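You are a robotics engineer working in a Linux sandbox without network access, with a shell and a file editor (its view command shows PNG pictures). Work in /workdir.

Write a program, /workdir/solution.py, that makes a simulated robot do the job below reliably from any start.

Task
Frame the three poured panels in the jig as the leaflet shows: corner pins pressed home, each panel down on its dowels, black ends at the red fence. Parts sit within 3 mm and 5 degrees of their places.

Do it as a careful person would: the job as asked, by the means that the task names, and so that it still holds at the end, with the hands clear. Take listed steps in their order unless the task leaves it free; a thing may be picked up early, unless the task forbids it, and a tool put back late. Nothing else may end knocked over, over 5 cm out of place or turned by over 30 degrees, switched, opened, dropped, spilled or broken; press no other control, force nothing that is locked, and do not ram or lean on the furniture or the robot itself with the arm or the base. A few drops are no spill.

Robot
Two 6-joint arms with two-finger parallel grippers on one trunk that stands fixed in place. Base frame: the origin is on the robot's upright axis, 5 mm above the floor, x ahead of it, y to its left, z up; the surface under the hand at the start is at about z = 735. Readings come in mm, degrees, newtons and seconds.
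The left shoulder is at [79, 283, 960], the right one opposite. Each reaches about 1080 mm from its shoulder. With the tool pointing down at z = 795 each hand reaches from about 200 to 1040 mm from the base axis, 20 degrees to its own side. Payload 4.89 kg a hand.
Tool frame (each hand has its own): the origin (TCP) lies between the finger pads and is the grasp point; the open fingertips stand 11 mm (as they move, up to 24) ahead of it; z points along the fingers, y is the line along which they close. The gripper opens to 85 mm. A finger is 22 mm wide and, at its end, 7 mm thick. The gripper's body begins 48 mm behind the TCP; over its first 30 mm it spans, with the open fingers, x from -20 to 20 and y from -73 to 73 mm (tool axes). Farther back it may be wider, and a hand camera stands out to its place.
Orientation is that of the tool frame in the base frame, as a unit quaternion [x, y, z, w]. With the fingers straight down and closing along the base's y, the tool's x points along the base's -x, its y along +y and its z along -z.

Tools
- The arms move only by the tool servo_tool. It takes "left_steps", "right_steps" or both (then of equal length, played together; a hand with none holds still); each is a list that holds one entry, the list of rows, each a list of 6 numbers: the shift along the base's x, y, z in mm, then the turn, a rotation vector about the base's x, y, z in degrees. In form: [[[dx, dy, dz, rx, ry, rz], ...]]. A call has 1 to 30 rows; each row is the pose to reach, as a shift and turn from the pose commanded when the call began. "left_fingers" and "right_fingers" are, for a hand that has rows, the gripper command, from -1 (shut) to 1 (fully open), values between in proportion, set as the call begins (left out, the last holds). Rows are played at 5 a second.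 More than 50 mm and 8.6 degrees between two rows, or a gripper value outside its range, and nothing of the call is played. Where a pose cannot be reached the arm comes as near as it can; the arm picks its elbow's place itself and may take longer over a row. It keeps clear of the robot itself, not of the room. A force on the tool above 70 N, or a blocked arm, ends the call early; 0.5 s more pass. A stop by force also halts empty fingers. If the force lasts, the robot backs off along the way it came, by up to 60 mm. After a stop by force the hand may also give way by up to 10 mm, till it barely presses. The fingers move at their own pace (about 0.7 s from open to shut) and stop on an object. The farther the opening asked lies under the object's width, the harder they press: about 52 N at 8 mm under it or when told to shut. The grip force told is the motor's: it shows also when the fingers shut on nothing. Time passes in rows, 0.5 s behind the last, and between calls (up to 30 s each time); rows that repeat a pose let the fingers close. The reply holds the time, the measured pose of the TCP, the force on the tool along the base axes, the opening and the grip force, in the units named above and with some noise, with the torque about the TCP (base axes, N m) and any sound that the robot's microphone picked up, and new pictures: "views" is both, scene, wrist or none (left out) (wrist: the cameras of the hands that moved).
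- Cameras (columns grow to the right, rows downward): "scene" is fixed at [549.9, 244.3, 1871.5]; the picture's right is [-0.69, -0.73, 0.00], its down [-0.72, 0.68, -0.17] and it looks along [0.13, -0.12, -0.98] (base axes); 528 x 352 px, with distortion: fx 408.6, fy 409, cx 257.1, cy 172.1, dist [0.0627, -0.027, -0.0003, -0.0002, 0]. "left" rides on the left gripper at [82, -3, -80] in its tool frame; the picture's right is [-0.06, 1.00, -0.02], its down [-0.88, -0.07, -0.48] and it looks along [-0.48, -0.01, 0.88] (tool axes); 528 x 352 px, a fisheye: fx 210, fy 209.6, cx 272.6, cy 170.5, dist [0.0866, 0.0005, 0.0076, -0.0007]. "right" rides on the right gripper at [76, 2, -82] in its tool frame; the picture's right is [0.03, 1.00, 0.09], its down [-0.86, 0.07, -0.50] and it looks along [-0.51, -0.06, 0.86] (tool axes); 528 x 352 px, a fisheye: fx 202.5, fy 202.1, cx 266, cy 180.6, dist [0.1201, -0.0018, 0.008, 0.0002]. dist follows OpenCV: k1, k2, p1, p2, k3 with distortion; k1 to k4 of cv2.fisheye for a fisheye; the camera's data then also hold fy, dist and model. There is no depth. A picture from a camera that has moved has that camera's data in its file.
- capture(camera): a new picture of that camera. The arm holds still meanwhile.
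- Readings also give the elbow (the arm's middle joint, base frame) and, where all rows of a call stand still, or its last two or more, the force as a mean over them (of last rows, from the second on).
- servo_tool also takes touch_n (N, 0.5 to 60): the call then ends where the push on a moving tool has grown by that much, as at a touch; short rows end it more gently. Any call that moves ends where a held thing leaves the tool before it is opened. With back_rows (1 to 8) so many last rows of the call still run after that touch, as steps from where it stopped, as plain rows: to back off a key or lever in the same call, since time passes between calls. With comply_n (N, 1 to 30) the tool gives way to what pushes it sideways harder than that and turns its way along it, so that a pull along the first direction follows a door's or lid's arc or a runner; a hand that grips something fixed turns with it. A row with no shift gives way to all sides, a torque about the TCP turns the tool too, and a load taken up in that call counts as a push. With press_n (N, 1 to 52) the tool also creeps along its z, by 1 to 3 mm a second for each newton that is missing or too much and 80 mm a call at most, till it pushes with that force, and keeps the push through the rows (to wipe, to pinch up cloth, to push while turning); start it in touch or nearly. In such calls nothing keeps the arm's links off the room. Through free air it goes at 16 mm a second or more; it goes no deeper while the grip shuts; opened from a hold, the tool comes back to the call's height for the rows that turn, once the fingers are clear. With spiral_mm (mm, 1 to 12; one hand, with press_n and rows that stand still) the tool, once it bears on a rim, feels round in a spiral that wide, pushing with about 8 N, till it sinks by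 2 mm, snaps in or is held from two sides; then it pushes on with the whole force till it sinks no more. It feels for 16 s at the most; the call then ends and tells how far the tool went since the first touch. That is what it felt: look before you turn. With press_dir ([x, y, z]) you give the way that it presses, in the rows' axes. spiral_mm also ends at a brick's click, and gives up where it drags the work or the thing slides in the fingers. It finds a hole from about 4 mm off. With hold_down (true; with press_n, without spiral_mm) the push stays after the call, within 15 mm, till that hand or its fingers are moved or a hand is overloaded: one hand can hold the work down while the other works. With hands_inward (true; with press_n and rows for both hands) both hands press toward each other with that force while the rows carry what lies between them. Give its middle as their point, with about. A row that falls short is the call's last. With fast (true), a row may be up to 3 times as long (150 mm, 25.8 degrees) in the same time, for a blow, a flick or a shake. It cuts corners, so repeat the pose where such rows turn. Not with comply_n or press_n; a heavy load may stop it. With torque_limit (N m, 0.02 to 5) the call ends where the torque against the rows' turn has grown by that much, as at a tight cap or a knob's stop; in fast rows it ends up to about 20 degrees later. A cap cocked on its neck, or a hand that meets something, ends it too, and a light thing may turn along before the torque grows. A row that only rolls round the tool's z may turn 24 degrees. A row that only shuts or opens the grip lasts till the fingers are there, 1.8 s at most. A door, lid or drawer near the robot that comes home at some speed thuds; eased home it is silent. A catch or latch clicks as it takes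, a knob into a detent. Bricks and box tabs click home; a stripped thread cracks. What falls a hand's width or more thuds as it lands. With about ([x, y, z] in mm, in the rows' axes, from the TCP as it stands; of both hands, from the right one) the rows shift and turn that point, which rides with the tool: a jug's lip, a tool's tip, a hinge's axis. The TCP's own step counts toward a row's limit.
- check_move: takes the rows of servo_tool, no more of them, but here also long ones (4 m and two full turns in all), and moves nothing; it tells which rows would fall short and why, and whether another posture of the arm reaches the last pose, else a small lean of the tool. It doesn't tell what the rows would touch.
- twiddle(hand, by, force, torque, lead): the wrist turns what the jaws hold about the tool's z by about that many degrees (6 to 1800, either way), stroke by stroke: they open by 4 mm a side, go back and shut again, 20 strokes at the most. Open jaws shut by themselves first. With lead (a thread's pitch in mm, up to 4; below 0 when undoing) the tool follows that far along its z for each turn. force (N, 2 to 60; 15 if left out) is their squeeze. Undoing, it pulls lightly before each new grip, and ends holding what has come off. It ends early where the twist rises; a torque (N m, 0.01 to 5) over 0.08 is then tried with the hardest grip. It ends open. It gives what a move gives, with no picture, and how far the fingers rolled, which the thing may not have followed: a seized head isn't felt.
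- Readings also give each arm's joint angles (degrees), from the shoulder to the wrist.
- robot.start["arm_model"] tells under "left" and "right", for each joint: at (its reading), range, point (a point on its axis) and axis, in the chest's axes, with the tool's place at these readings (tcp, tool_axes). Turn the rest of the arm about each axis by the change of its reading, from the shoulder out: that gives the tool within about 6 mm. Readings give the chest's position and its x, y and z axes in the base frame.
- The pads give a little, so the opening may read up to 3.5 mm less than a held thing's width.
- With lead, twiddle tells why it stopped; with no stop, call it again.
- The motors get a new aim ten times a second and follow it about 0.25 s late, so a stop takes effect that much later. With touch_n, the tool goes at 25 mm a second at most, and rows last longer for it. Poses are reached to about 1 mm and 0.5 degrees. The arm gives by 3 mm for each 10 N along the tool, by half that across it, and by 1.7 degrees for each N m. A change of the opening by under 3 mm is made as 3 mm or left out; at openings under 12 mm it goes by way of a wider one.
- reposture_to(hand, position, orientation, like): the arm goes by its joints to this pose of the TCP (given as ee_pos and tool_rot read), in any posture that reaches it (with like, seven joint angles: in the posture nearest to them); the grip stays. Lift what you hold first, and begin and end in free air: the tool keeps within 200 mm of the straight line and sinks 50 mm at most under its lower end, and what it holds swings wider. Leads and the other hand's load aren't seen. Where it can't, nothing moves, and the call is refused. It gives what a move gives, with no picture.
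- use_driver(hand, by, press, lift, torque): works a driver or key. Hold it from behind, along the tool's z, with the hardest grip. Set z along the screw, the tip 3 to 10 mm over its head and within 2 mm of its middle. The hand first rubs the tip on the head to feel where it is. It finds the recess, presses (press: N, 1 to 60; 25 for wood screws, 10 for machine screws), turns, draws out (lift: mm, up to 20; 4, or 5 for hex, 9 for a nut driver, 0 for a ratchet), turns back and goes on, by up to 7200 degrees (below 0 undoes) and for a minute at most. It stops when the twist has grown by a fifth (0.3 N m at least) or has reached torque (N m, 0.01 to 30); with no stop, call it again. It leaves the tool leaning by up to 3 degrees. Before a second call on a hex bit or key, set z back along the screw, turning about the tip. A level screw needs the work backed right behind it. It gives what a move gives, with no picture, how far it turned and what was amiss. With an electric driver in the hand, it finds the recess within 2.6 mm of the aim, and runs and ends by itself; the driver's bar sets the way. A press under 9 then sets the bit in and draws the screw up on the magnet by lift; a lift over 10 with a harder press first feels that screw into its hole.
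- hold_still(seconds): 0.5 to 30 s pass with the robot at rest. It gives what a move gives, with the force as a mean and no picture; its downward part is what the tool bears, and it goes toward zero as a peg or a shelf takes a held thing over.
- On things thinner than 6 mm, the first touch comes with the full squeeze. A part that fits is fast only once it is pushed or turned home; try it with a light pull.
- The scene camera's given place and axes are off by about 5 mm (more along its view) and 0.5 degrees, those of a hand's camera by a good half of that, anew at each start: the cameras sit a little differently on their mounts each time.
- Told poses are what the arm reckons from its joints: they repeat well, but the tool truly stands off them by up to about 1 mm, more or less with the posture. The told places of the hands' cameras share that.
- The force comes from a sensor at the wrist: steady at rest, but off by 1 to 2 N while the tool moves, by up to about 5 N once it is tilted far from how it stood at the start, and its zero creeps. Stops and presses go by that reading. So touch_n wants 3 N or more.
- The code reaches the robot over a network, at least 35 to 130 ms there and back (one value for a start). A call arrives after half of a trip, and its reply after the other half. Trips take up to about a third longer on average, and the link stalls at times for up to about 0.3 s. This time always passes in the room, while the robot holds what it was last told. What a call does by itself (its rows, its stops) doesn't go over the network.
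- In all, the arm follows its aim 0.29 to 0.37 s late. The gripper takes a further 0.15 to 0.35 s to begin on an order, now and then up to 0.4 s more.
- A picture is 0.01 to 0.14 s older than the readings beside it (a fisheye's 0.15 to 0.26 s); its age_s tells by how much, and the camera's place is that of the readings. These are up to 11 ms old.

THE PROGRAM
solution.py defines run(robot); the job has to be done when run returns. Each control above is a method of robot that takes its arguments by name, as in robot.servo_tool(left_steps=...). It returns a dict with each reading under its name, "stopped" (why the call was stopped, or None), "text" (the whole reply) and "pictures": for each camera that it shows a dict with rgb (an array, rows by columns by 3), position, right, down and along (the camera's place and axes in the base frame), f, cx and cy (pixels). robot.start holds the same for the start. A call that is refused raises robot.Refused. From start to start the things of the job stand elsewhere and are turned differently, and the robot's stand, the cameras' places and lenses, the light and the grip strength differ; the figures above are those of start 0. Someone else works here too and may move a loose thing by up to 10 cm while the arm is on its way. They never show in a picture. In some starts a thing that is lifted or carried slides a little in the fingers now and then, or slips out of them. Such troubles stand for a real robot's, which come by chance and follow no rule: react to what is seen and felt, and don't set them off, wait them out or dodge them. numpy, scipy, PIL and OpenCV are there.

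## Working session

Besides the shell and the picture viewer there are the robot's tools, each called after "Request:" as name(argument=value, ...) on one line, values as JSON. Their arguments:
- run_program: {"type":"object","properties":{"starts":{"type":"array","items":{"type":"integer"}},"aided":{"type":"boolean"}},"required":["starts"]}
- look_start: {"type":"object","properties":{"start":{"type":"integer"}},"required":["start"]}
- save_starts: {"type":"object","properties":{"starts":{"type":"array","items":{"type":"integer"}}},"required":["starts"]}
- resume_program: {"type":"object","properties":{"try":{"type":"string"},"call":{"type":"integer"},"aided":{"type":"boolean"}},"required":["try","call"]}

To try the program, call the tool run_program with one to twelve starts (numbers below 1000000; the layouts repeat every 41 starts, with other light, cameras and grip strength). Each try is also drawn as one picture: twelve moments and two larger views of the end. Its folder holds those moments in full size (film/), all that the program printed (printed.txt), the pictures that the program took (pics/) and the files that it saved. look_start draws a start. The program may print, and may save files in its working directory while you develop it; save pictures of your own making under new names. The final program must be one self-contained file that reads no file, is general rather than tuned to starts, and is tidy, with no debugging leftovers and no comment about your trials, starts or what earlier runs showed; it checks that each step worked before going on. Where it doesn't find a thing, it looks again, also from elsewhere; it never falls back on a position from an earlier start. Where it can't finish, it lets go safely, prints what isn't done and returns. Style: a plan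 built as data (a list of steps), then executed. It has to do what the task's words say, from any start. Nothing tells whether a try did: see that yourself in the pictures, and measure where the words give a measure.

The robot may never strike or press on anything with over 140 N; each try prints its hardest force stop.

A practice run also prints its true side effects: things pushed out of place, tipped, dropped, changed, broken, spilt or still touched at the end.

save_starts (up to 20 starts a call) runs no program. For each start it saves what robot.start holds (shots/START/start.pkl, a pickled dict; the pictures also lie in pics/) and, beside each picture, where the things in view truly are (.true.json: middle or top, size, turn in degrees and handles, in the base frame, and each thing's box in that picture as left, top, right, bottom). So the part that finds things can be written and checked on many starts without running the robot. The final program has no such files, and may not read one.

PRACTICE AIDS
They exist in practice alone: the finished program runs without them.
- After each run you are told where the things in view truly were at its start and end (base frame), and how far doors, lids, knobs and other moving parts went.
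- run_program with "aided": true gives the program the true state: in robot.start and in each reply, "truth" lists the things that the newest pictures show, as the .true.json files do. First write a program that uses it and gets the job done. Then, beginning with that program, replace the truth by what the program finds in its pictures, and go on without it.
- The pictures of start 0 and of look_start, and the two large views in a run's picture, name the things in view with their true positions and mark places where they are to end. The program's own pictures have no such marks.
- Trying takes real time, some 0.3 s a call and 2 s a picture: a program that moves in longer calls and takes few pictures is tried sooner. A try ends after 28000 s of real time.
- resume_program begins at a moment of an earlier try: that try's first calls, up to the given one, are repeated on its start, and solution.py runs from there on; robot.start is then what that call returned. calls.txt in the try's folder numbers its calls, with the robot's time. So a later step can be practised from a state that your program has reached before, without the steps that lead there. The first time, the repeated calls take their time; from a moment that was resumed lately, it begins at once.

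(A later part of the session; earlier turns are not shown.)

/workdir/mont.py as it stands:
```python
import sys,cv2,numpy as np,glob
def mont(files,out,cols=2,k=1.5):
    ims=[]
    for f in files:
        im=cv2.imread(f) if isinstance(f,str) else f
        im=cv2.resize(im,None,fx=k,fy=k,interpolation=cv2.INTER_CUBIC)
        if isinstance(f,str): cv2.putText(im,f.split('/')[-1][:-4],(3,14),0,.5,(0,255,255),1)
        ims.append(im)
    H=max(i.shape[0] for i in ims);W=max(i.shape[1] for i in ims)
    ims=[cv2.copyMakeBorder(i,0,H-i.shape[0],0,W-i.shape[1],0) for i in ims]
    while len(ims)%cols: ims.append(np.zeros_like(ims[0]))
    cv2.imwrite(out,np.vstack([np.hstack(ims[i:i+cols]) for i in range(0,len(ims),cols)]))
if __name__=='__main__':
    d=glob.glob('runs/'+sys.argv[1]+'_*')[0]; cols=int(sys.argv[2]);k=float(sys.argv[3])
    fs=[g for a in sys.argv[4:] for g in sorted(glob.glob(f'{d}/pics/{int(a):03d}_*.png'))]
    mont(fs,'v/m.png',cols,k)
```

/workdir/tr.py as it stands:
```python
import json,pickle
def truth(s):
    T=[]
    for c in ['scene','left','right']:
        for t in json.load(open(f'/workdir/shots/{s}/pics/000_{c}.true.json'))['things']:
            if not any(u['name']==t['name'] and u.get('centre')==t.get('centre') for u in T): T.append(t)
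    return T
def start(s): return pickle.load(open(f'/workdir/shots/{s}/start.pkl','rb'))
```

```bash
cd /workdir && python -c "
from PIL import Image
import glob
n=['301','304','307','310','314','317','320','323','326','442','445','448']
W=Image.new('RGB',(528*3,352*4))
for i,k in enumerate(n):
    W.paste(Image.open(f'runs/026_start4125/pics/{k}_left.png').convert('RGB'),(528*(i%3),352*(i//3)))
W.save('/tmp/m1.png')
n=['370','373','376','379','382','385']
W=Image.new('RGB',(528*3,352*2))
for i,k in enumerate(n):
    W.paste(Image.open(f'runs/026_start4125/pics/{k}_left.png').convert('RGB'),(528*(i%3),352*(i//3)))
W.save('/tmp/m2.png')
"; cat src/d_find.py
```

```text
# ---------------------------------------------------------------- finding things by their colours

# Hue ranges in the plane of log(red / green) and log(blue / green), and the least strength of each.
HUES = {"green": (148, 242, 0.2), "teal": (140, 190, 0.25), "purple": (44, 100, 0.2),
        "pink": (-12, 40, 0.2), "red": (-32, 32, 0.38), "wood": (-100, -4, 0.1)}
PANEL_COLOURS = ("teal", "pink", "purple")


def ramp(value, low, high):
    return np.clip((value - low) / (high - low), 0, 1)


def median(tints):
    return np.median(tints.real) + 1j * np.median(tints.imag)


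class Chart:
    """A picture redrawn as if seen square onto the x-y plane of a pose."""

    def __init__(self, view, T, half, step):
        self.pose, self.step, self.eye = T, step, view.eye
        marks = np.arange(-(half // step), half // step + 1) * step
        self.points = apply(T, np.stack(np.meshgrid(marks, marks, [0.0]), -1)[:, :, 0])
        pixels = view.project(self.points)
        self.rgb, self.seen = sample(view.rgb, pixels), sample(view.clear, pixels) > 0.9
        red, green, blue = np.log(self.rgb + 6).transpose(2, 0, 1)
        self.tint = (red - green) + 1j * (blue - green)
        self.peak = np.percentile(view.rgb.max(-1), 97) + 1
        self.brightness = self.rgb.max(-1) / self.peak

    def colour(self, name):
        low, high, strength = HUES[name]
        inside = (high - low) / 2 - abs(wrap(np.angle(self.tint, deg=True) - (low + high) / 2))
        return self.seen * ramp(inside, -3, 3) * ramp(abs(self.tint), strength, 1.6 * strength)

    def white(self):
        return self.seen * ramp(abs(self.tint), 0.3, 0.15) * ramp(self.brightness, 0.45, 0.75)

    def brown(self):
        """Grows with how red and dark wood is: the bars stand out from the pale boards."""
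        redness = ramp(np.angle(self.tint, deg=True), -85, -25)
        darkness = ramp(self.rgb[..., 1] / self.peak, 0.9, 0.3)
        warm = np.maximum(self.colour("wood"), self.seen * (self.tint.real > 0.1 + 4 * abs(self.tint.imag)))
        return warm * (0.7 * redness + 0.3 * darkness)

    def painted(self):
        """What is neither wood nor mat."""
        mat, lightness = self.colour("green") > 0.5, np.log(self.brightness + 0.03)
        if not mat.any():
            return self.seen * (1 - self.colour("wood"))
        odd = np.hypot(abs(self.tint - median(self.tint[mat])) / 0.3, (lightness - np.median(lightness[mat])) / 0.7)
        return self.seen * ramp(odd, 0.7, 1.2) * (1 - self.colour("wood"))

    def small_spots(self, values):
        """How far the values rise above their surroundings, leaving out whatever is long or wide."""
        values, reach = cv2.GaussianBlur(np.float32(values), (0, 0), 0.7), int(30 / self.step)
        strokes = [cv2.ellipse(np.zeros((2 * reach + 1,) * 2, np.uint8), (reach, reach), (reach, 0), angle, 0, 360, 1)
                   for angle in range(0, 180, 10)]
        return self.seen * (values - np.max([cv2.morphologyEx(values, cv2.MORPH_OPEN, s) for s in strokes], 0))

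    def brass(self):
        yellow = np.maximum(self.tint.real / 2 - self.tint.imag, 0.25)
        return ramp(self.small_spots(yellow), 0.03, 0.35)

    def glints(self):
        return ramp(self.small_spots(np.log(self.rgb[..., 0] + 40)), 0.12, 0.4) * self.colour("wood")

    def dots(self):
        """Small dark dots, such as drilled holes."""
        shade, size = np.log(self.rgb[..., 0] + 15), int(6 / self.step)
        ring = cv2.circle(np.zeros((2 * size + 1,) * 2, np.uint8), (size, size), size, 1)
        return self.seen * ramp(cv2.erode(shade, ring) - shade, 0.03, 0.3)

    def silhouette(self, solids):
        """The part of a level chart that these convex solids cover."""
        mask = np.zeros(self.seen.shape, np.uint8)
        for corners in solids:
            sight = corners - self.eye
            marks = self.eye + sight * (self.pose[2, 3] - self.eye[2]) / sight[:, 2:] - self.points[0, 0]
            cv2.fillConvexPoly(mask, cv2.convexHull(np.int32(marks[:, :2] / self.step * 16)), 1, shift=4)
        return mask.astype(bool)

    def on_mat(self):
        green = ndimage.binary_opening((self.colour("green") > 0.9) & (self.tint.real < -0.3), iterations=3)
        hull = np.zeros(green.shape, np.uint8)
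        if green.any():
            cv2.fillConvexPoly(hull, cv2.convexHull(cv2.findNonZero(np.uint8(green))), 1)
        return hull


def matches(chart, zones, yaws, apart, rate=lambda means: means.prod(0)):
    """Poses and scores of a pattern on the chart, the best first.

    The pattern's zones are each a map over the chart and a test of x and y; rate scores their means."""
    marks = np.arange(-(240 // chart.step), 240 // chart.step + 1) * chart.step
    grid = marks + 1j * marks[:, None]
    best, best_yaw = np.zeros((2, *chart.seen.shape))
    for yaw in yaws:
        local, means = grid * np.exp(-1j * np.radians(yaw)), []
        for values, test in zones:
            zone = test(local.real, local.imag)
            used = abs(marks) <= abs(marks[zone.any(0) | zone.any(1)]).max()
            kernel = np.float32(zone[used][:, used] / zone.sum())
            means.append(cv2.filter2D(np.float32(values), -1, kernel, borderType=cv2.BORDER_CONSTANT))
        score = rate(np.array(means))
        best_yaw[score > best] = yaw
        best = np.maximum(best, score)
    while best.max() > 1e-4:
        at = np.unravel_index(best.argmax(), best.shape)
        yield pose(chart.points[at], chart.pose[:3, :3] @ turn(UP * best_yaw[at])), best[at]
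        best[np.linalg.norm(chart.points - chart.points[at], axis=-1) < apart] = 0


def box(half_x, low_y, high_y, middle_x=0.0):
    return lambda x, y: (abs(x - middle_x) < half_x) & (y > low_y) & (y < high_y)


def band(shape, inner, outer):
    """The zone between a shape's outline at two magnifications."""
    return lambda x, y: shape.covers(x / outer, y / outer) & ~shape.covers(x / inner, y / inner)


def spot_jig(views, middle, half):
    """Likely poses of the empty jig: a white plate with a red fence along one side."""
    charts = [Chart(view, pose(middle), half, 5) for view in views]
    white = np.max([chart.white() for chart in charts], 0)
    red = np.max([chart.colour("red") for chart in charts], 0)
    green = np.max([chart.colour("green") for chart in charts], 0)
    zones = [(white, box(135, -95, 105)), (white, box(135, -95, 105)), (red, box(60, -120, -97)),
             (1 - red, box(60, -145, -126)), (green, band(Shape(**KIT["jig"]), 1, 1.18))]
    return matches(charts[0], zones, range(0, 360, 5), 100)


def spot_moved_jig(view, shape, T):
    """Likely poses of the jig, with whatever parts it holds, after it was pushed away from this pose."""
    def uncovered(x, y):
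        return shape.covers(x, y) & (shape.distance(np.stack([x, y, np.full_like(x, 12)], -1)) > 0)

    chart = Chart(view, T, 380, 4)
    green = chart.colour("green")
    bare = chart.seen * (1 - green) * (1 - chart.colour("wood"))
    zones = [(bare, uncovered), (1 - green, band(shape, 0.88, 1)), (green, band(shape, 1, 1.12))]
    return matches(chart, zones, range(-45, 46, 3), 15)


def spot_leaflet(views, jig):
    """Likely poses of the leaflet's foot: a long edge between the mat and white paper with print on it."""
    charts = [Chart(view, pose(jig[:3, 3] - 12 * UP), 650, 5) for view in views]
    off_jig = (abs(apply(inverse(jig), charts[0].points)[..., :2]) > (170, 135)).any(-1)
    white = np.max([chart.white() for chart in charts], 0) * off_jig
    green = np.max([chart.colour("green") for chart in charts], 0)
    ink = np.max([chart.colour("purple") for chart in charts], 0)
    zones = [(green, box(200, -20, -2)), (1 - green, box(200, 2, 20)), (white, box(200, 2, 50)),
             (ndimage.maximum_filter(ink, 25), box(200, 30, 150))]
    return (foot for foot, _ in matches(charts[0], zones, range(0, 360, 3), 120)
            if apply(inverse(foot), jig[:3, 3])[1] < -120)


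def card_on(foot):
    """The plane of the leaflet, which leans back from its foot."""
    return foot @ pose(axes=turn([60, 0, 0]))


def read_leaflet(view, foot):
    """The panels' colours from left to right in the drawing from above, and where that drawing is."""
    chart = Chart(view, card_on(foot) @ pose((80, 130, 0)), 210, 3)
    paper = chart.seen & (chart.brightness >= np.percentile(chart.brightness, 80))
    chart.tint -= median(chart.tint[paper])
    dark = ramp(chart.brightness / np.median(chart.brightness[paper]), 0.75, 0.5) * (1 - chart.colour("green"))
    readings = []
    for order in itertools.permutations(PANEL_COLOURS):
        zones = [(chart.colour(name), box(9, -18, 26, x)) for name, x in zip(order, (-31, 0, 31))]
        zones += [(dark, box(58, 30, 44)), (dark, box(58, -44, -30))]
        T, score = next(matches(chart, zones, (-3, 0, 3), 50), (chart.pose, 0.0))
        readings.append((score, order, T[:3, 3]))
    (second, _, _), (score, order, place) = sorted(readings, key=lambda reading: reading[0])[-2:]
    trace("leaflet", order, score, second)
    return (order, place) if score > max(0.04, 3 * second) else (None, None)


def searched(charts, half):
    """Where to search: the charts' middle, and in a wide search only on the mat."""
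    near = (abs(charts[0].points - charts[0].pose[:3, 3]) <= half).all(-1)
    return near & np.any([chart.on_mat() for chart in charts], 0) if half > 150 else near


def spot_blocks(views, kind, shape, middle, half):
    """Likely poses of bars or panels lying at the height of middle: patches that stand out on all four sides."""
    rise = 0.75 * shape.high[2]
    charts = [Chart(view, pose(middle + rise * UP), half + shape.high[0], 2.5) for view in views]
    seen = np.sum([chart.seen for chart in charts], 0)
    values = np.sum([chart.painted() if kind == "panel" else chart.brown() for chart in charts], 0) / (seen + 1e-6)
    (length, width), body = shape.high[:2], shape.boxes[0, 1, 0]
    tests = [lambda x, y: shape.covers(x, y), box(body, width + 3, width + 11), box(body, -width - 11, -width - 3),
             box(5, -width, width, length + 8), box(5, -width, width, -length - 8)]
    allowed = searched(charts, half)
    found = matches(charts[0], [(values, test) for test in tests], range(0, 360 if kind == "long bar" else 180, 3),
                    width + 12, lambda means: allowed * np.maximum(means[0] - means[1:], 0).prod(0) ** 0.25)
    return ((shifted(T, -rise * UP), score) for T, score in found)


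def spot_bars(views, shape, middle, half):
    """Likely poses of bars lying at the height of middle, going by the holes in their ends, which glare leaves dark."""
    rise = shape.holes[0, 2]
    charts = [Chart(view, pose(middle + rise * UP), half + shape.high[0], 2) for view in views]
    dots = np.mean([ndimage.maximum_filter(chart.dots(), 4) for chart in charts], 0)
    green = np.max([chart.colour("green") for chart in charts], 0)
    zones = [(1 - green, shape.covers), *((dots, box(2.5, y - 2.5, y + 2.5, x)) for x, y, _ in shape.holes)]
    allowed = searched(charts, half)
    found = matches(charts[0], zones, range(0, 360 if shape.holes[0, 1] else 180, 2), 15,
                    lambda means: allowed * means.prod(0) * ramp(means[0], 0.7, 0.9))
    return (shifted(T, -rise * UP) for T, _ in found)


def spot_board(views, shape, middle):
    """Likely poses of the board with the pins' rack, either way round."""
    charts = [Chart(view, pose(middle + 6 * UP), 350, 4) for view in views]
    green = np.max([chart.colour("green") for chart in charts], 0)
    wood = np.max([chart.colour("wood") for chart in charts], 0)
    zones = [(wood, band(shape, 0.87, 1)), (green, band(shape, 1, 1.136)), (1 - green, shape.covers)]
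    return (T @ flat_pose(-6 * UP, yaw) for T, _ in matches(charts[0], zones, range(0, 180, 3), 8) for yaw in (0, 180))


def measure_block(kind, shape, T, views, search, blockers=()):
    """The pose of a bar or panel near T, which may lie askew or farther along, and how well it is borne out."""
    def best(guesses, *known):
        fits = [fit_pose(shape, guess, views, [12, 8, 4, 5, 6, 3], search, blockers) for guess in guesses]
        return max([*known, *fits], key=lambda found: found[1].score)

    roll = 17 if kind == "short bar" else 8
    askew = [nudged(T, [0, 0, 0, 0, angle, 0]) for angle in (roll, -roll)]
    T, fit = best([T])
    if fit.support > 0.3 and fit.score < 0.75:
        T, fit = best(askew, (T, fit))
    for _ in range(2):
        if fit.support > 0.3 and fit.score < 0.75 and kind == "panel":
            T, fit = best([T @ pose((x, 0, 0)) for x in range(-48, 49, 16)], (T, fit))
    mark = max(paint(shape, T, views).values()) / 0.12 if kind == "panel" else holes_seen(shape, T, views)
    return T, (fit.score if kind == "panel" else fit.support) * (0.4 + 0.6 * min(mark, 1))


def holes_seen(shape, T, views):
    """How plainly (0 to 1) a thing shows its drilled holes."""
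    rings = apply(T, shape.holes[:, None] + np.array([0 * UP, *(7 * level(angle) for angle in range(0, 360, 45))]))
    shades = np.concatenate([sample(view.rgb, view.project(rings))[view.shows(rings).all(1)] for view in views])
    if not len(shades):
        return 0.5 if len(shape.holes) else 0.8
    return ramp(shades[:, 0, 0] / (np.median(shades[:, 1:, 0], 1) + 1), 0.92, 0.75).mean()


def spot_hole(view, place, hidden):
    """The middle of the drilled hole near this place, unless the given solids hide it."""
    chart = Chart(view, pose(place), 12, 0.3)
    shade = np.log(chart.rgb[..., 0] + 15)
    dark = ramp(np.median(shade) - shade, 0.1, 0.5)
    dark[~chart.seen | ndimage.binary_dilation(chart.silhouette(hidden), iterations=4)] = 0.4
    radius = np.linalg.norm(chart.points - place, axis=-1)
    disc, ring = (cv2.filter2D(dark, -1, zone / zone.sum()) for zone in (radius < 2.8, abs(radius - 4.3) < 1.1))
    score = (disc - ring) * (radius < 5)
    trace("hole", chart.points[score >= 0.85 * score.max()].mean(0) - place, score.max())
    return chart.points[score >= 0.85 * score.max()].mean(0) if score.max() > 0.25 else place


def faces(shape, T, views):
    """Charts of a panel's top, and x along the panel for each of their points (NaN off the panel)."""
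    charts = [Chart(view, T @ pose(shape.high[2] * UP), shape.high[0] - 4, 2) for view in views]
    x, y, _ = apply(inverse(T), charts[0].points).transpose(2, 0, 1)
    return charts, np.where(abs(y) < shape.high[1] - 5, x, np.nan)


def paint(shape, T, views):
    """The share of a panel's top that each colour takes."""
    charts, x = faces(shape, T, views)
    return {name: max(chart.colour(name)[np.isfinite(x)].mean() for chart in charts) for name in PANEL_COLOURS}


def end_shades(shape, T, views):
    """How light and vivid a panel's two ends look, each in the picture that shows it with the least glare."""
    charts, x = faces(shape, T, views)
    shades = [np.where(chart.seen, chart.brightness + 2 * np.ptp(chart.rgb, axis=-1) / chart.peak, 3)
              for chart in charts]
    return np.array([min(np.percentile(shade[end * x > 0.72 * shape.high[0]], 30) for shade in shades)
                     for end in (-1, 1)])


def spot_pins(views, middle, half):
    """Likely places of pins at about the height of middle."""
    charts = [Chart(view, pose(middle), half + 50, 2) for view in views]
    brass = np.array([cv2.GaussianBlur(np.minimum(chart.brass() + chart.glints(), 1), (0, 0), 1.2) for chart in charts])
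    values = (brass.max(0) + brass.mean(0)) / 2
    zones = [(values, lambda x, y: np.hypot(x, y) < 8), (values, lambda x, y: abs(np.hypot(x, y) - 35) < 15)]
    return matches(charts[0], zones, [0], 19, lambda means: searched(charts, half) * (means[0] - 1.5 * means[1]))


def measure_pin(shape, place, views):
    """The pose of the pin whose outline best covers the brass near this place, and how well it does."""
    charts = [Chart(view, pose(place), 50, 0.8) for view in views]
    maps = [np.maximum(chart.brass(), chart.glints()) for chart in charts]

    def placed(x):
        return pose(x[:3], turn(UP * x[3]) @ turn([0, x[4], 0]))

    def outlines(x):
        solids = shape.solids[:1] if x[4] == 90 else shape.solids       # a standing pin may hide its shank
        return [chart.silhouette(apply(placed(x), solids)) for chart in charts]

    def gain(x):
        return sum((values[inside] - 0.45).sum() for values, inside in zip(maps, outlines(x)))

    def climb(x, steps):
        best, ways = gain(x), np.diag([1, 1, 1.5, 5, 4])[:3 if abs(x[4]) == 90 else 5]
        for step, way, sign in itertools.product(steps, ways, (-1, 1)):
            trial = x + step * way * sign
            if (trial[4] == x[4] or abs(trial[4]) < 22) and (value := gain(trial)) > best:
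                x, best = trial, value
        return x

    guesses = [np.r_[place - 4 * level(yaw), yaw, 0] for yaw in range(0, 360, 40)]
    guesses += [np.r_[place + rise * UP, 0, pitch] for rise, pitch in ((0, 90), (18, 90), (0, -90))]
    rough = sorted((climb(guess, (3, 3, 2)) for guess in guesses), key=gain)
    x = max((climb(guess, (2, 1, 1, 1, 0.5, 0.5)) for guess in rough[-3:]), key=gain)
    quality = [values[inside].mean() - values[ndimage.binary_dilation(inside, iterations=8) & ~inside].mean()
               for values, inside in zip(maps, outlines(x)) if inside.any()]
    if abs(x[4]) == 90:                 # on its head, it shows its shank above it in the last picture
        head = ndimage.binary_dilation(charts[-1].silhouette(apply(placed(x), shape.solids[:1])), iterations=4)
        shank = charts[-1].silhouette([x[:3] + np.outer((0, 0.9 * shape.tip), UP)]) & ~head
        if shank.sum() > 3:
            x[4] = -90 if ndimage.maximum_filter(maps[-1], 4)[shank].mean() > 0.7 else 90
            trace("_shank", shank.sum(), ndimage.maximum_filter(maps[-1], 4)[shank].mean())
    return placed(x), np.sum(quality) / len(views)
```

View /tmp/m2.png

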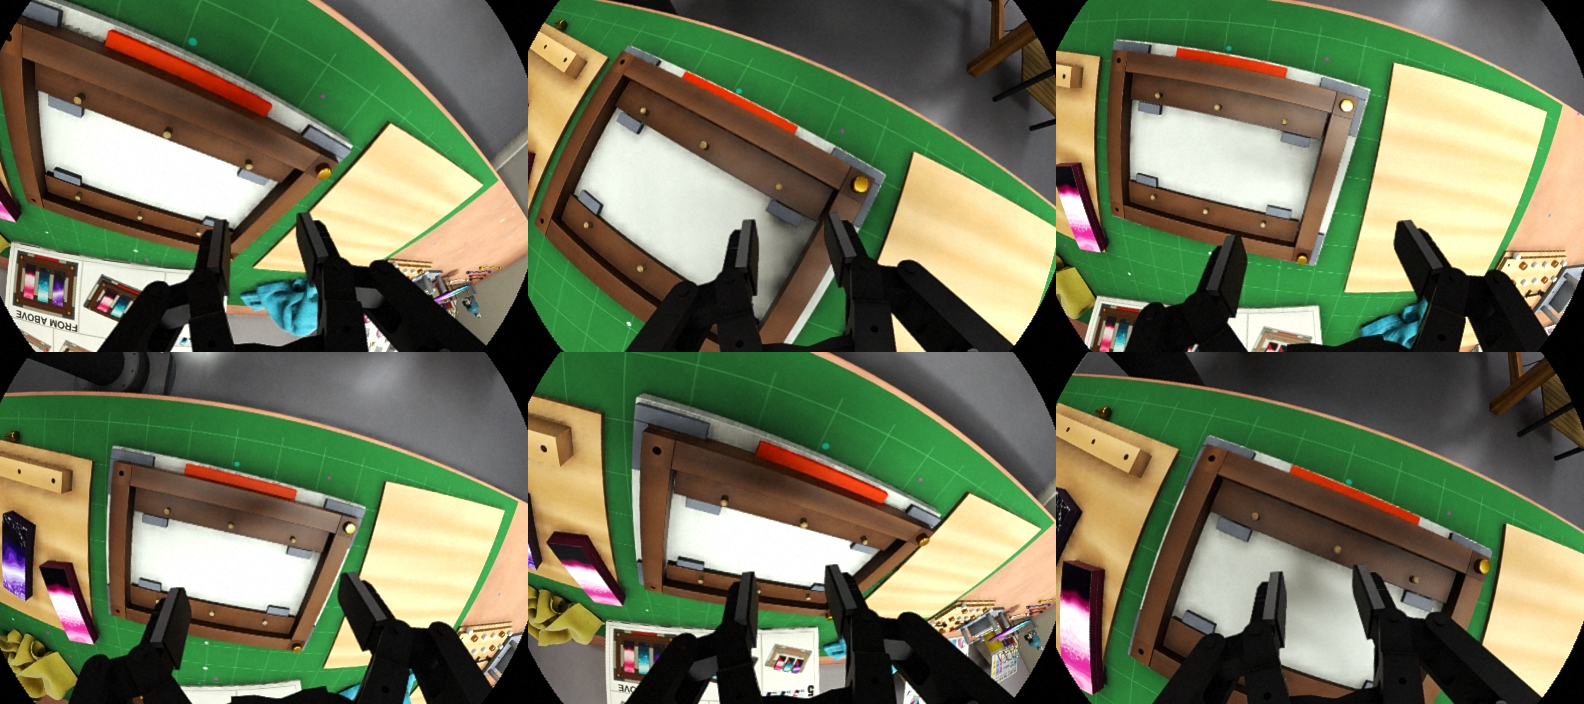

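```bash
cd /workdir && cp -r src src_v26 && cp solution.py solution_v26.py && cat build.sh && sh build.sh && cat tt.py | head -40 && cat ok.py && cat ed.py && cat final.py
```

```text
cd /workdir; cat src/*.py hook.py > solution.py; python3 -c "import ast;ast.parse(open('solution.py').read())"
import sys,re
n,s,a,b=map(int,sys.argv[1:5])
for l in open(f'/workdir/runs/{n:03d}_start{s}/trace.txt'):
    m=re.match(r'\[(\d+)\]',l)
    if m and a<=int(m[1])<=b and (len(sys.argv)<6 or re.search(sys.argv[5],l)):
        l=re.sub(r'(\d{2,}\.\d)\d',r'\1',l).replace('[3. 3.]','').replace('the commanded pose is now the measured one','').replace('it sank and bears again, or is held from two sides; the comm','sank')
        print(re.sub(r' +',' ',l).replace('[ ','[').strip()[:150])
"""truth-based verdict for aided runs"""
import pickle,sys,glob,re,numpy as np
for d in sorted(glob.glob(f'/workdir/runs/{int(sys.argv[1]):03d}_start*'),key=lambda d:int(d.split('start')[1])):
    try: st,log=pickle.load(open(d+'/log.pkl','rb'))
    except Exception as e: print(d,e);continue
    T=[o['truth'] for _,_,o in log if o.get('truth')][-1];clock=[o['clock'] for _,_,o in log if o.get('clock')][-1]
    J=next((t for t in T if 'jig' in t['name']),None)
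    if not J: print(d,'no jig');continue
    sc=J['size'][0]/298;bad=[];n=0;worst=0;order=[]
    W={'long':[(0,-76.2,21.3,0),(0,76.2,21.3,180)],'short':[(x,0,21.3,y) for x in(-124,124) for y in (90,270)],'poured':[(x,0,28.3,0) for x in(-70,0,70)],'corner':[(x,y,26.3,None) for x in(-124,124) for y in(-91,91)]}
    for t in T:
        for k,w in W.items():
            if k in t['name']:
                dd=np.subtract(t['centre'],J['centre']);z=complex(*dd[:2])*np.exp(-1j*np.radians(J['yaw']));p=np.array([z.real,z.imag,t['centre'][2]-J['foot_top_z'][0]])
                if abs(z)>200: continue
                e=min((np.linalg.norm(p-np.array(q[:3])*sc)+99*(q[3] is not None and abs((t['yaw']-J['yaw']-q[3]+180)%360-180)>4)) for q in w);n+=1;worst=max(worst,e)
                if k=='poured': order.append((p[0],t['name'].split()[0]))
                if e>2.6 or t['tilt']>3: bad.append((t['name'],p.round(0).tolist(),t['tilt']))
    P=open(d+'/printed.txt').read().strip().split('\n')
    print(d.split('start')[1],'OK ' if n==11 and not bad else 'BAD',n,f'worst {worst:.1f} t {clock:.0f} calls {len(log)}',*[c for _,c in sorted(order)],bad or '',P[-1][:60] if not P[-1].startswith('Done') else '')
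def sub(f,a,b):
    f='/workdir/src/'+f;s=open(f).read()
    assert s.count(a)==1,(f,s.count(a),a[:60]);open(f,'w').write(s.replace(a,b))
def between(f,a,b,new):
    f='/workdir/src/'+f;s=open(f).read()
    assert s.count(a)==1,(f,s.count(a),a[:60]);i=s.index(a);j=s.index(b,i+1) if b else len(s)
    open(f,'w').write(s[:i]+new+s[j:])
import glob,re,ast
s=''.join(open(f).read() for f in sorted(glob.glob('/workdir/src/[a-z]_*.py')))
s=''.join(l for l in s.splitlines(True) if not l.strip().startswith('trace('))
assert 'trace' not in s;t=ast.parse(s);open('/workdir/solution.py','w').write(s)
for i,l in enumerate(s.splitlines(),1):
    if len(l)>120 or l!=l.rstrip(): print('LONG',i,len(l),l.strip()[:60])
for f in ast.walk(t):
    if isinstance(f,ast.FunctionDef):
        N=[n for n in ast.walk(f) if isinstance(n,ast.Name)];used={n.id for n in N if isinstance(n.ctx,ast.Load)}
        un={n.id for n in N if isinstance(n.ctx,ast.Store)}|{a.arg for a in f.args.args}
        if un-used-{'_','self'}: print('UNUSED',f.name,un-used-{'_','self'})
for name in set(re.findall(r'(?:def |class |^|self\.)([A-Za-z_]\w+)',s,re.M)):
    if len(re.findall(r'\b'+name+r'\b',s))<2: print('ONCE',name,end='; ')
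print(len(s.splitlines()),'lines')
```

Request:
run_program(starts=[4125])

```text
start 4125: the program ran to its end; ended at 747 s after 440 calls; force stops 0; side effects: none; picture: runs/027_start4125/film.png
truly, at the start (base frame, mm): framing jig middle [721.0, 65.0, 746.0], turned -144.0 degrees; long frame bar middle [967.0, 237.0, 752.0], turned 134.0 degrees; short frame bar middle [1055.0, 369.0, 752.0], turned 139.0 degrees; long frame bar middle [921.0, 181.0, 752.0], turned 134.0 degrees; short frame bar middle [1022.0, 310.0, 752.0], turned 134.0 degrees; purple poured panel middle [509.0, -177.0, 752.0], turned -158.0 degrees; teal poured panel middle [413.0, -255.0, 752.0], turned 24.0 degrees; pink poured panel middle [618.0, -164.0, 752.0], turned -131.0 degrees; corner pin middle [428.0, 19.0, 743.0], turned 71.0 degrees; corner pin middle [482.0, -60.0, 749.0], turned 9.0 degrees; corner pin middle [398.0, -36.0, 743.0], turned -136.0 degrees; corner pin middle [262.0, -125.0, 743.0], turned -23.0 degrees; yellow towel middle [644.0, -425.0, 761.0], its own corners [[610.0, -325.0, 758.0], [572.0, -437.0, 737.0], [719.0, -491.0, 737.0], [655.0, -336.0, 737.0]], 19% lying open; framing leaflet middle [938.0, -235.0, 876.0], turned -126.0 degrees; panel board middle [498.0, -161.0, 749.0], turned -146.0 degrees
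truly, at the end (base frame, mm): framing jig middle [723.0, 67.0, 746.0], turned -144.0 degrees; long frame bar middle [769.0, 6.0, 758.0], turned 37.0 degrees; short frame bar middle [623.0, -7.0, 758.0], turned -53.0 degrees; long frame bar middle [678.0, 128.0, 758.0], turned -144.0 degrees; short frame bar middle [824.0, 141.0, 758.0], turned -53.0 degrees; purple poured panel middle [779.0, 109.0, 765.0], turned -143.0 degrees; teal poured panel middle [723.0, 67.0, 765.0], turned -143.0 degrees; pink poured panel middle [667.0, 26.0, 765.0], turned -143.0 degrees; corner pin middle [878.0, 68.0, 763.0], turned 127.0 degrees; corner pin middle [769.0, 214.0, 763.0], turned -145.0 degrees; corner pin middle [569.0, 67.0, 763.0], turned -128.0 degrees; corner pin middle [678.0, -80.0, 763.0], turned 124.0 degrees; frame bar board middle [977.0, 262.0, 740.0], turned -137.0 degrees; framing leaflet middle [938.0, -235.0, 876.0], turned -126.0 degrees; panel board middle [498.0, -161.0, 749.0], turned -146.0 degrees; teal t-shirt middle [1182.0, 71.0, 768.0], its own corners (two of the hem, then the upper outer ends) [[1128.0, 129.0, 738.0], [1181.0, 79.0, 738.0], [1138.0, -30.0, 738.0], [1206.0, 162.0, 738.0]], the middle of its top edge [1219.0, -7.0, 741.0], 20% lying open
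Done: the frame is pinned and the three panels are seated.
```

```bash
cd /workdir && cat src/b_view.py && cat dev.py | head -60 && cat runs/026_start4125/pics/370_left.json && grep -n "found pin\|examined pin" runs/027_start4125/trace.txt | cut -c1-140
```

```text
# ---------------------------------------------------------------- pictures

def tip_length(opening):
    """How far the fingertips stand ahead of the TCP."""
    return float(np.interp(opening, [0, 12, 20, 40, 60, 72, 85], [23.7, 24.3, 24.1, 22.4, 18.7, 15.5, 10.8]))


def hand_outline(opening):
    """Boxes in the tool frame that cover what the gripper hides from its camera."""
    tip, half = tip_length(opening), opening / 2
    boxes = [((-38, -40, -130), (38, 40, -72)), ((-21, -75, -80), (21, 75, -46))]
    for side in (-1, 1):
        boxes += [((-13, side * (half - 2.5), tip - 45), (13, side * (half + 11), tip + 2.5)),
                  ((-16, side * (half - 2.5), tip - 65), (16, side * (half + 34), tip - 36)),
                  ((-21, side * (half / 2 - 6), -60), (21, side * (half + 36), tip - 42))]
    return np.sort(np.array(boxes, float), axis=1)


def ray_hits(start, end, boxes):
    """Which of the lines from start to end pass through one of the boxes."""
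    way = (end - start)[..., None, :]
    way = np.where(abs(way) < 1e-9, 1e-9, way)
    low, high = ((boxes[:, i] - start[..., None, :]) / way for i in (0, 1))
    enter, leave = np.minimum(low, high).max(-1), np.maximum(low, high).min(-1)
    return ((leave > np.maximum(enter, 0)) & (enter < 1)).any(-1)


def sample(image, pixels):
    """Interpolated values at an array of (column, row)."""
    pixels = np.asarray(pixels, np.float32)
    if not pixels.size:
        return np.zeros(pixels.shape[:-1] + image.shape[2:], np.float32)
    values = cv2.remap(image, pixels.reshape(len(pixels), -1, 2), None, cv2.INTER_LINEAR)
    return values.reshape(pixels.shape[:-1] + image.shape[2:])


class View:
    """One picture, with its lens, the camera's pose and the gripper that stands in front of it."""

    def __init__(self, picture, tool=None, opening=85.0, mount_error=np.eye(4)):
        self.rgb = cv2.GaussianBlur(np.asarray(picture["rgb"], np.float32), (0, 0), 0.6)
        self.light = 255 * (self.rgb / 255) ** 1.8
        self.focal = np.array([picture["f"], picture.get("fy", picture["f"])])
        self.centre = np.array([picture["cx"], picture["cy"]])
        self.dist = np.asarray(picture.get("dist", np.zeros(5)), float)
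        self.fisheye = picture.get("model") == "fisheye"
        axes = np.column_stack([picture["right"], picture["down"], picture["along"]])
        self.told = pose(picture["position"], Rotation.from_matrix(axes).as_matrix())
        self.pose = self.told @ mount_error
        self.tool, self.opening = tool, opening

    @property
    def eye(self):
        return self.pose[:3, 3]

    def radius(self, angle):
        """Distance from the picture's centre, in focal lengths, of a ray at this angle (radians)."""
        k = self.dist
        if self.fisheye:
            t = np.minimum(angle, 1.7)
            return t * np.polyval([k[3], k[2], k[1], k[0], 1], t * t)
        t = np.tan(np.minimum(angle, 0.95))
        return t * np.polyval([k[4], k[1], k[0], 1], t * t)

    def project(self, points, camera=None):
        """Columns and rows of points of the room."""
        p = apply(inverse(self.pose if camera is None else camera), points)
        r = np.maximum(np.hypot(p[..., 0], p[..., 1]), 1e-9)
        return p[..., :2] * (self.radius(np.arctan2(r, p[..., 2])) / r)[..., None] * self.focal + self.centre

    def rays(self, pixels):
        """Directions in the room of the rays through these pixels."""
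        xy = (np.asarray(pixels, float) - self.centre) / self.focal
        angles = np.linspace(0, 1.7 if self.fisheye else 0.95, 400)
        angle = np.interp(np.linalg.norm(xy, axis=-1, keepdims=True), self.radius(angles), angles)
        return np.concatenate([unit(xy) * np.sin(angle), np.cos(angle)], -1) @ self.pose[:3, :3].T

    @cached_property
    def clear(self):
        """1 where the picture shows the room, 0 at its rim and on the gripper."""
        rows, columns = self.rgb.shape[:2]
        pixels = np.stack(np.meshgrid(np.arange(0.5, columns, 2), np.arange(0.5, rows, 2)), -1)
        free = np.ones(pixels.shape[:2], bool)
        if self.fisheye:
            free &= np.linalg.norm(pixels - self.centre, axis=-1) < 0.46 * columns
        if self.tool is not None:
            into_tool = inverse(self.tool)
            far = apply(into_tool, self.eye + 400 * self.rays(pixels))
            free &= ~ray_hits(far, apply(into_tool, self.eye), hand_outline(self.opening))
        free[:2] = free[-2:] = free[:, :2] = free[:, -2:] = False
        return cv2.resize(free.astype(np.float32), (columns, rows))

    def shows(self, points):
        return sample(self.clear, self.project(points)) > 0.9
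import glob,pickle,sys,time
for _f in sorted(glob.glob('/workdir/src/[a-z]_*.py')): exec(compile(open(_f).read(),_f,'exec'))
from mont import mont
import tr
np.set_printoptions(precision=2,suppress=True,linewidth=200)
def desc(T): return np.r_[T[:3,3],turn_of(T)]
def start_views(s):
    st=tr.start(s);V={}
    for c in('scene','left','right'):
        tool=None if c=='scene' else pose(st[c+'_ee_pos'],Rotation.from_quat(st[c+'_tool_rot']).as_matrix())
        V[c]=View(st['pictures'][c],tool)
    return V

exec(open('/workdir/hook.py').read())
class _P(list):
    def append(s,x): print(x)
TRACE=_P()
def load(n,s):
    d=f'/workdir/runs/{int(n):03d}_start{s}';st,log=pickle.load(open(d+'/log.pkl','rb'))
    files=sorted(glob.glob(d+'/pics/*.png'),key=lambda f:int(f.split('/')[-1].split('_')[0]));files=[f for f in files if not f.split('/')[-1].startswith('000')]
    k=0
    for _,_,o in log:
        for c,p in o['pictures'].items():
            if k<len(files): p['rgb']=cv2.imread(files[k])[...,::-1].copy();p['file']=files[k]
            k+=1
    if k!=len(files): print('PICS',k,len(files))
    return st,log
class End(Exception): pass
class Replay:
    Refused=KeyError
    def __init__(s,n,start,upto=10**9): s.start,s.log=load(n,start);s.i=0;s.upto=upto;LOG.clear()
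    def __getattr__(s,name):
        def call(**kw):
            if s.i>=min(len(s.log),s.upto) or s.log[s.i][0]!=name: raise End(s.i)
            s.i+=1;LOG.append(0);return s.log[s.i-1][2]
        return call
def cal(n,s):
    r=raw(n,s,'calibrated');r=[x for x in r if x[0]<40]
    return r[-1][2:5] if r else (None,1,np.eye(4))
def views(n,s):
    st,log=load(n,s);C=raw(n,s,'calibrated');V={};o0=st
    for i,(name,kw,o) in enumerate(log):
        if 'left_ee_pos' in o: o0=o
        for c in ('left','right'):
          if c in o['pictures'] and 'rgb' in o['pictures'][c]:
            ME=([np.eye(4)]+[r[4] for r in C if r[0]<=i+1])[-1]
            v=V[i+1]=View(o['pictures'][c],pose(o0[c+'_ee_pos'],Rotation.from_quat(o0[c+'_tool_rot']).as_matrix()),o0[c+'_grip_width'],ME);v.truth=o.get('truth');v.raw=o['pictures'][c]['rgb'][...,::-1].copy()
    return V
def bgr(x): return np.uint8(np.clip(x,0,255))[...,::-1].copy()
def true_pose(t,sc):
    n=t['name'];c=np.array(t['centre'])
    if 'corner' in n: return c
    return flat_pose(c-UP*9*sc,t['yaw']+(90 if 'poured' in n else 0))
def raw(n,s,key=None): return [r for r in pickle.load(open(f'/workdir/runs/{n:03d}_start{s}/raw.pkl','rb')) if key in(None,r[1])]
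def runs(*ns): return [(n,int(d.split('start')[1].split('/')[0])) for n in ns for d in sorted(glob.glob(f'/workdir/runs/{n:03d}_start*/raw.pkl'))]
NAME={'long bar':'long','short bar':'short','panel':'poured','pin':'corner','jig':'jig'}
def nearest(v,kind,p): return min([t for t in v.truth if NAME[kind] in t['name']],key=lambda t:np.linalg.norm(t['centre']-p),default=None)
def shape_of(kind,sc): return PinShape(sc) if kind=='pin' else Shape(**KIT[kind],scale=sc)
def assembly_of(k,sc):
    seats=[st.arguments[0] for st in PLAN if st.action is Job.fill][:k]
{"position": [625.1, 201.8, 901.2], "right": [0.3866, 0.9198, 0.0672], "down": [0.6424, -0.3209, 0.6959], "along": [0.6617, -0.2258, -0.715], "f": 224.2, "cx": 258.0, "cy": 173.0, "fy": 223.8, "dist": [0.0972, 0.0008, 0.0084, -0.0011], "model": "fisheye", "age_s": 0.173}75:[179] found pin  [425.46  14.42 748.1    0.     0.     0.  ] True False
76:[179] found pin  [ 259.46 -121.58  748.1     0.      0.      0.  ] True False
77:[179] found pin  [401.46 -33.58 748.1    0.     0.     0.  ] True False
78:[179] found pin  [475.46 -59.58 748.1    0.     0.     0.  ] True False
79:[179] found pin  [ 277.46 -129.58  748.1     0.      0.      0.  ] True False
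81:[185] examined pin  [473.96 -60.58 748.85  10.    -2.     0.  ] 0.844
86:[201] examined pin  [718.94  59.11 754.24 -95.     2.     0.  ] 0.808
102:[229] examined pin  [424.96  11.96 743.6   70.     0.     0.  ] 0.899
107:[245] examined pin  [ 714.85   63.31  755.15 -130.      2.      0.  ] 0.835
124:[274] examined pin  [ 403.22  -30.71  744.35 -140.     -2.      0.  ] 0.87
129:[290] examined pin  [ 721.02   59.08  754.51 -125.      0.      0.  ] 0.79
144:[317] examined pin  [ 254.39 -121.51  743.6   -20.      0.      0.  ] 0.899
148:[333] examined pin  [ 719.32   61.55  754.24 -115.      0.      0.  ] 0.835
```

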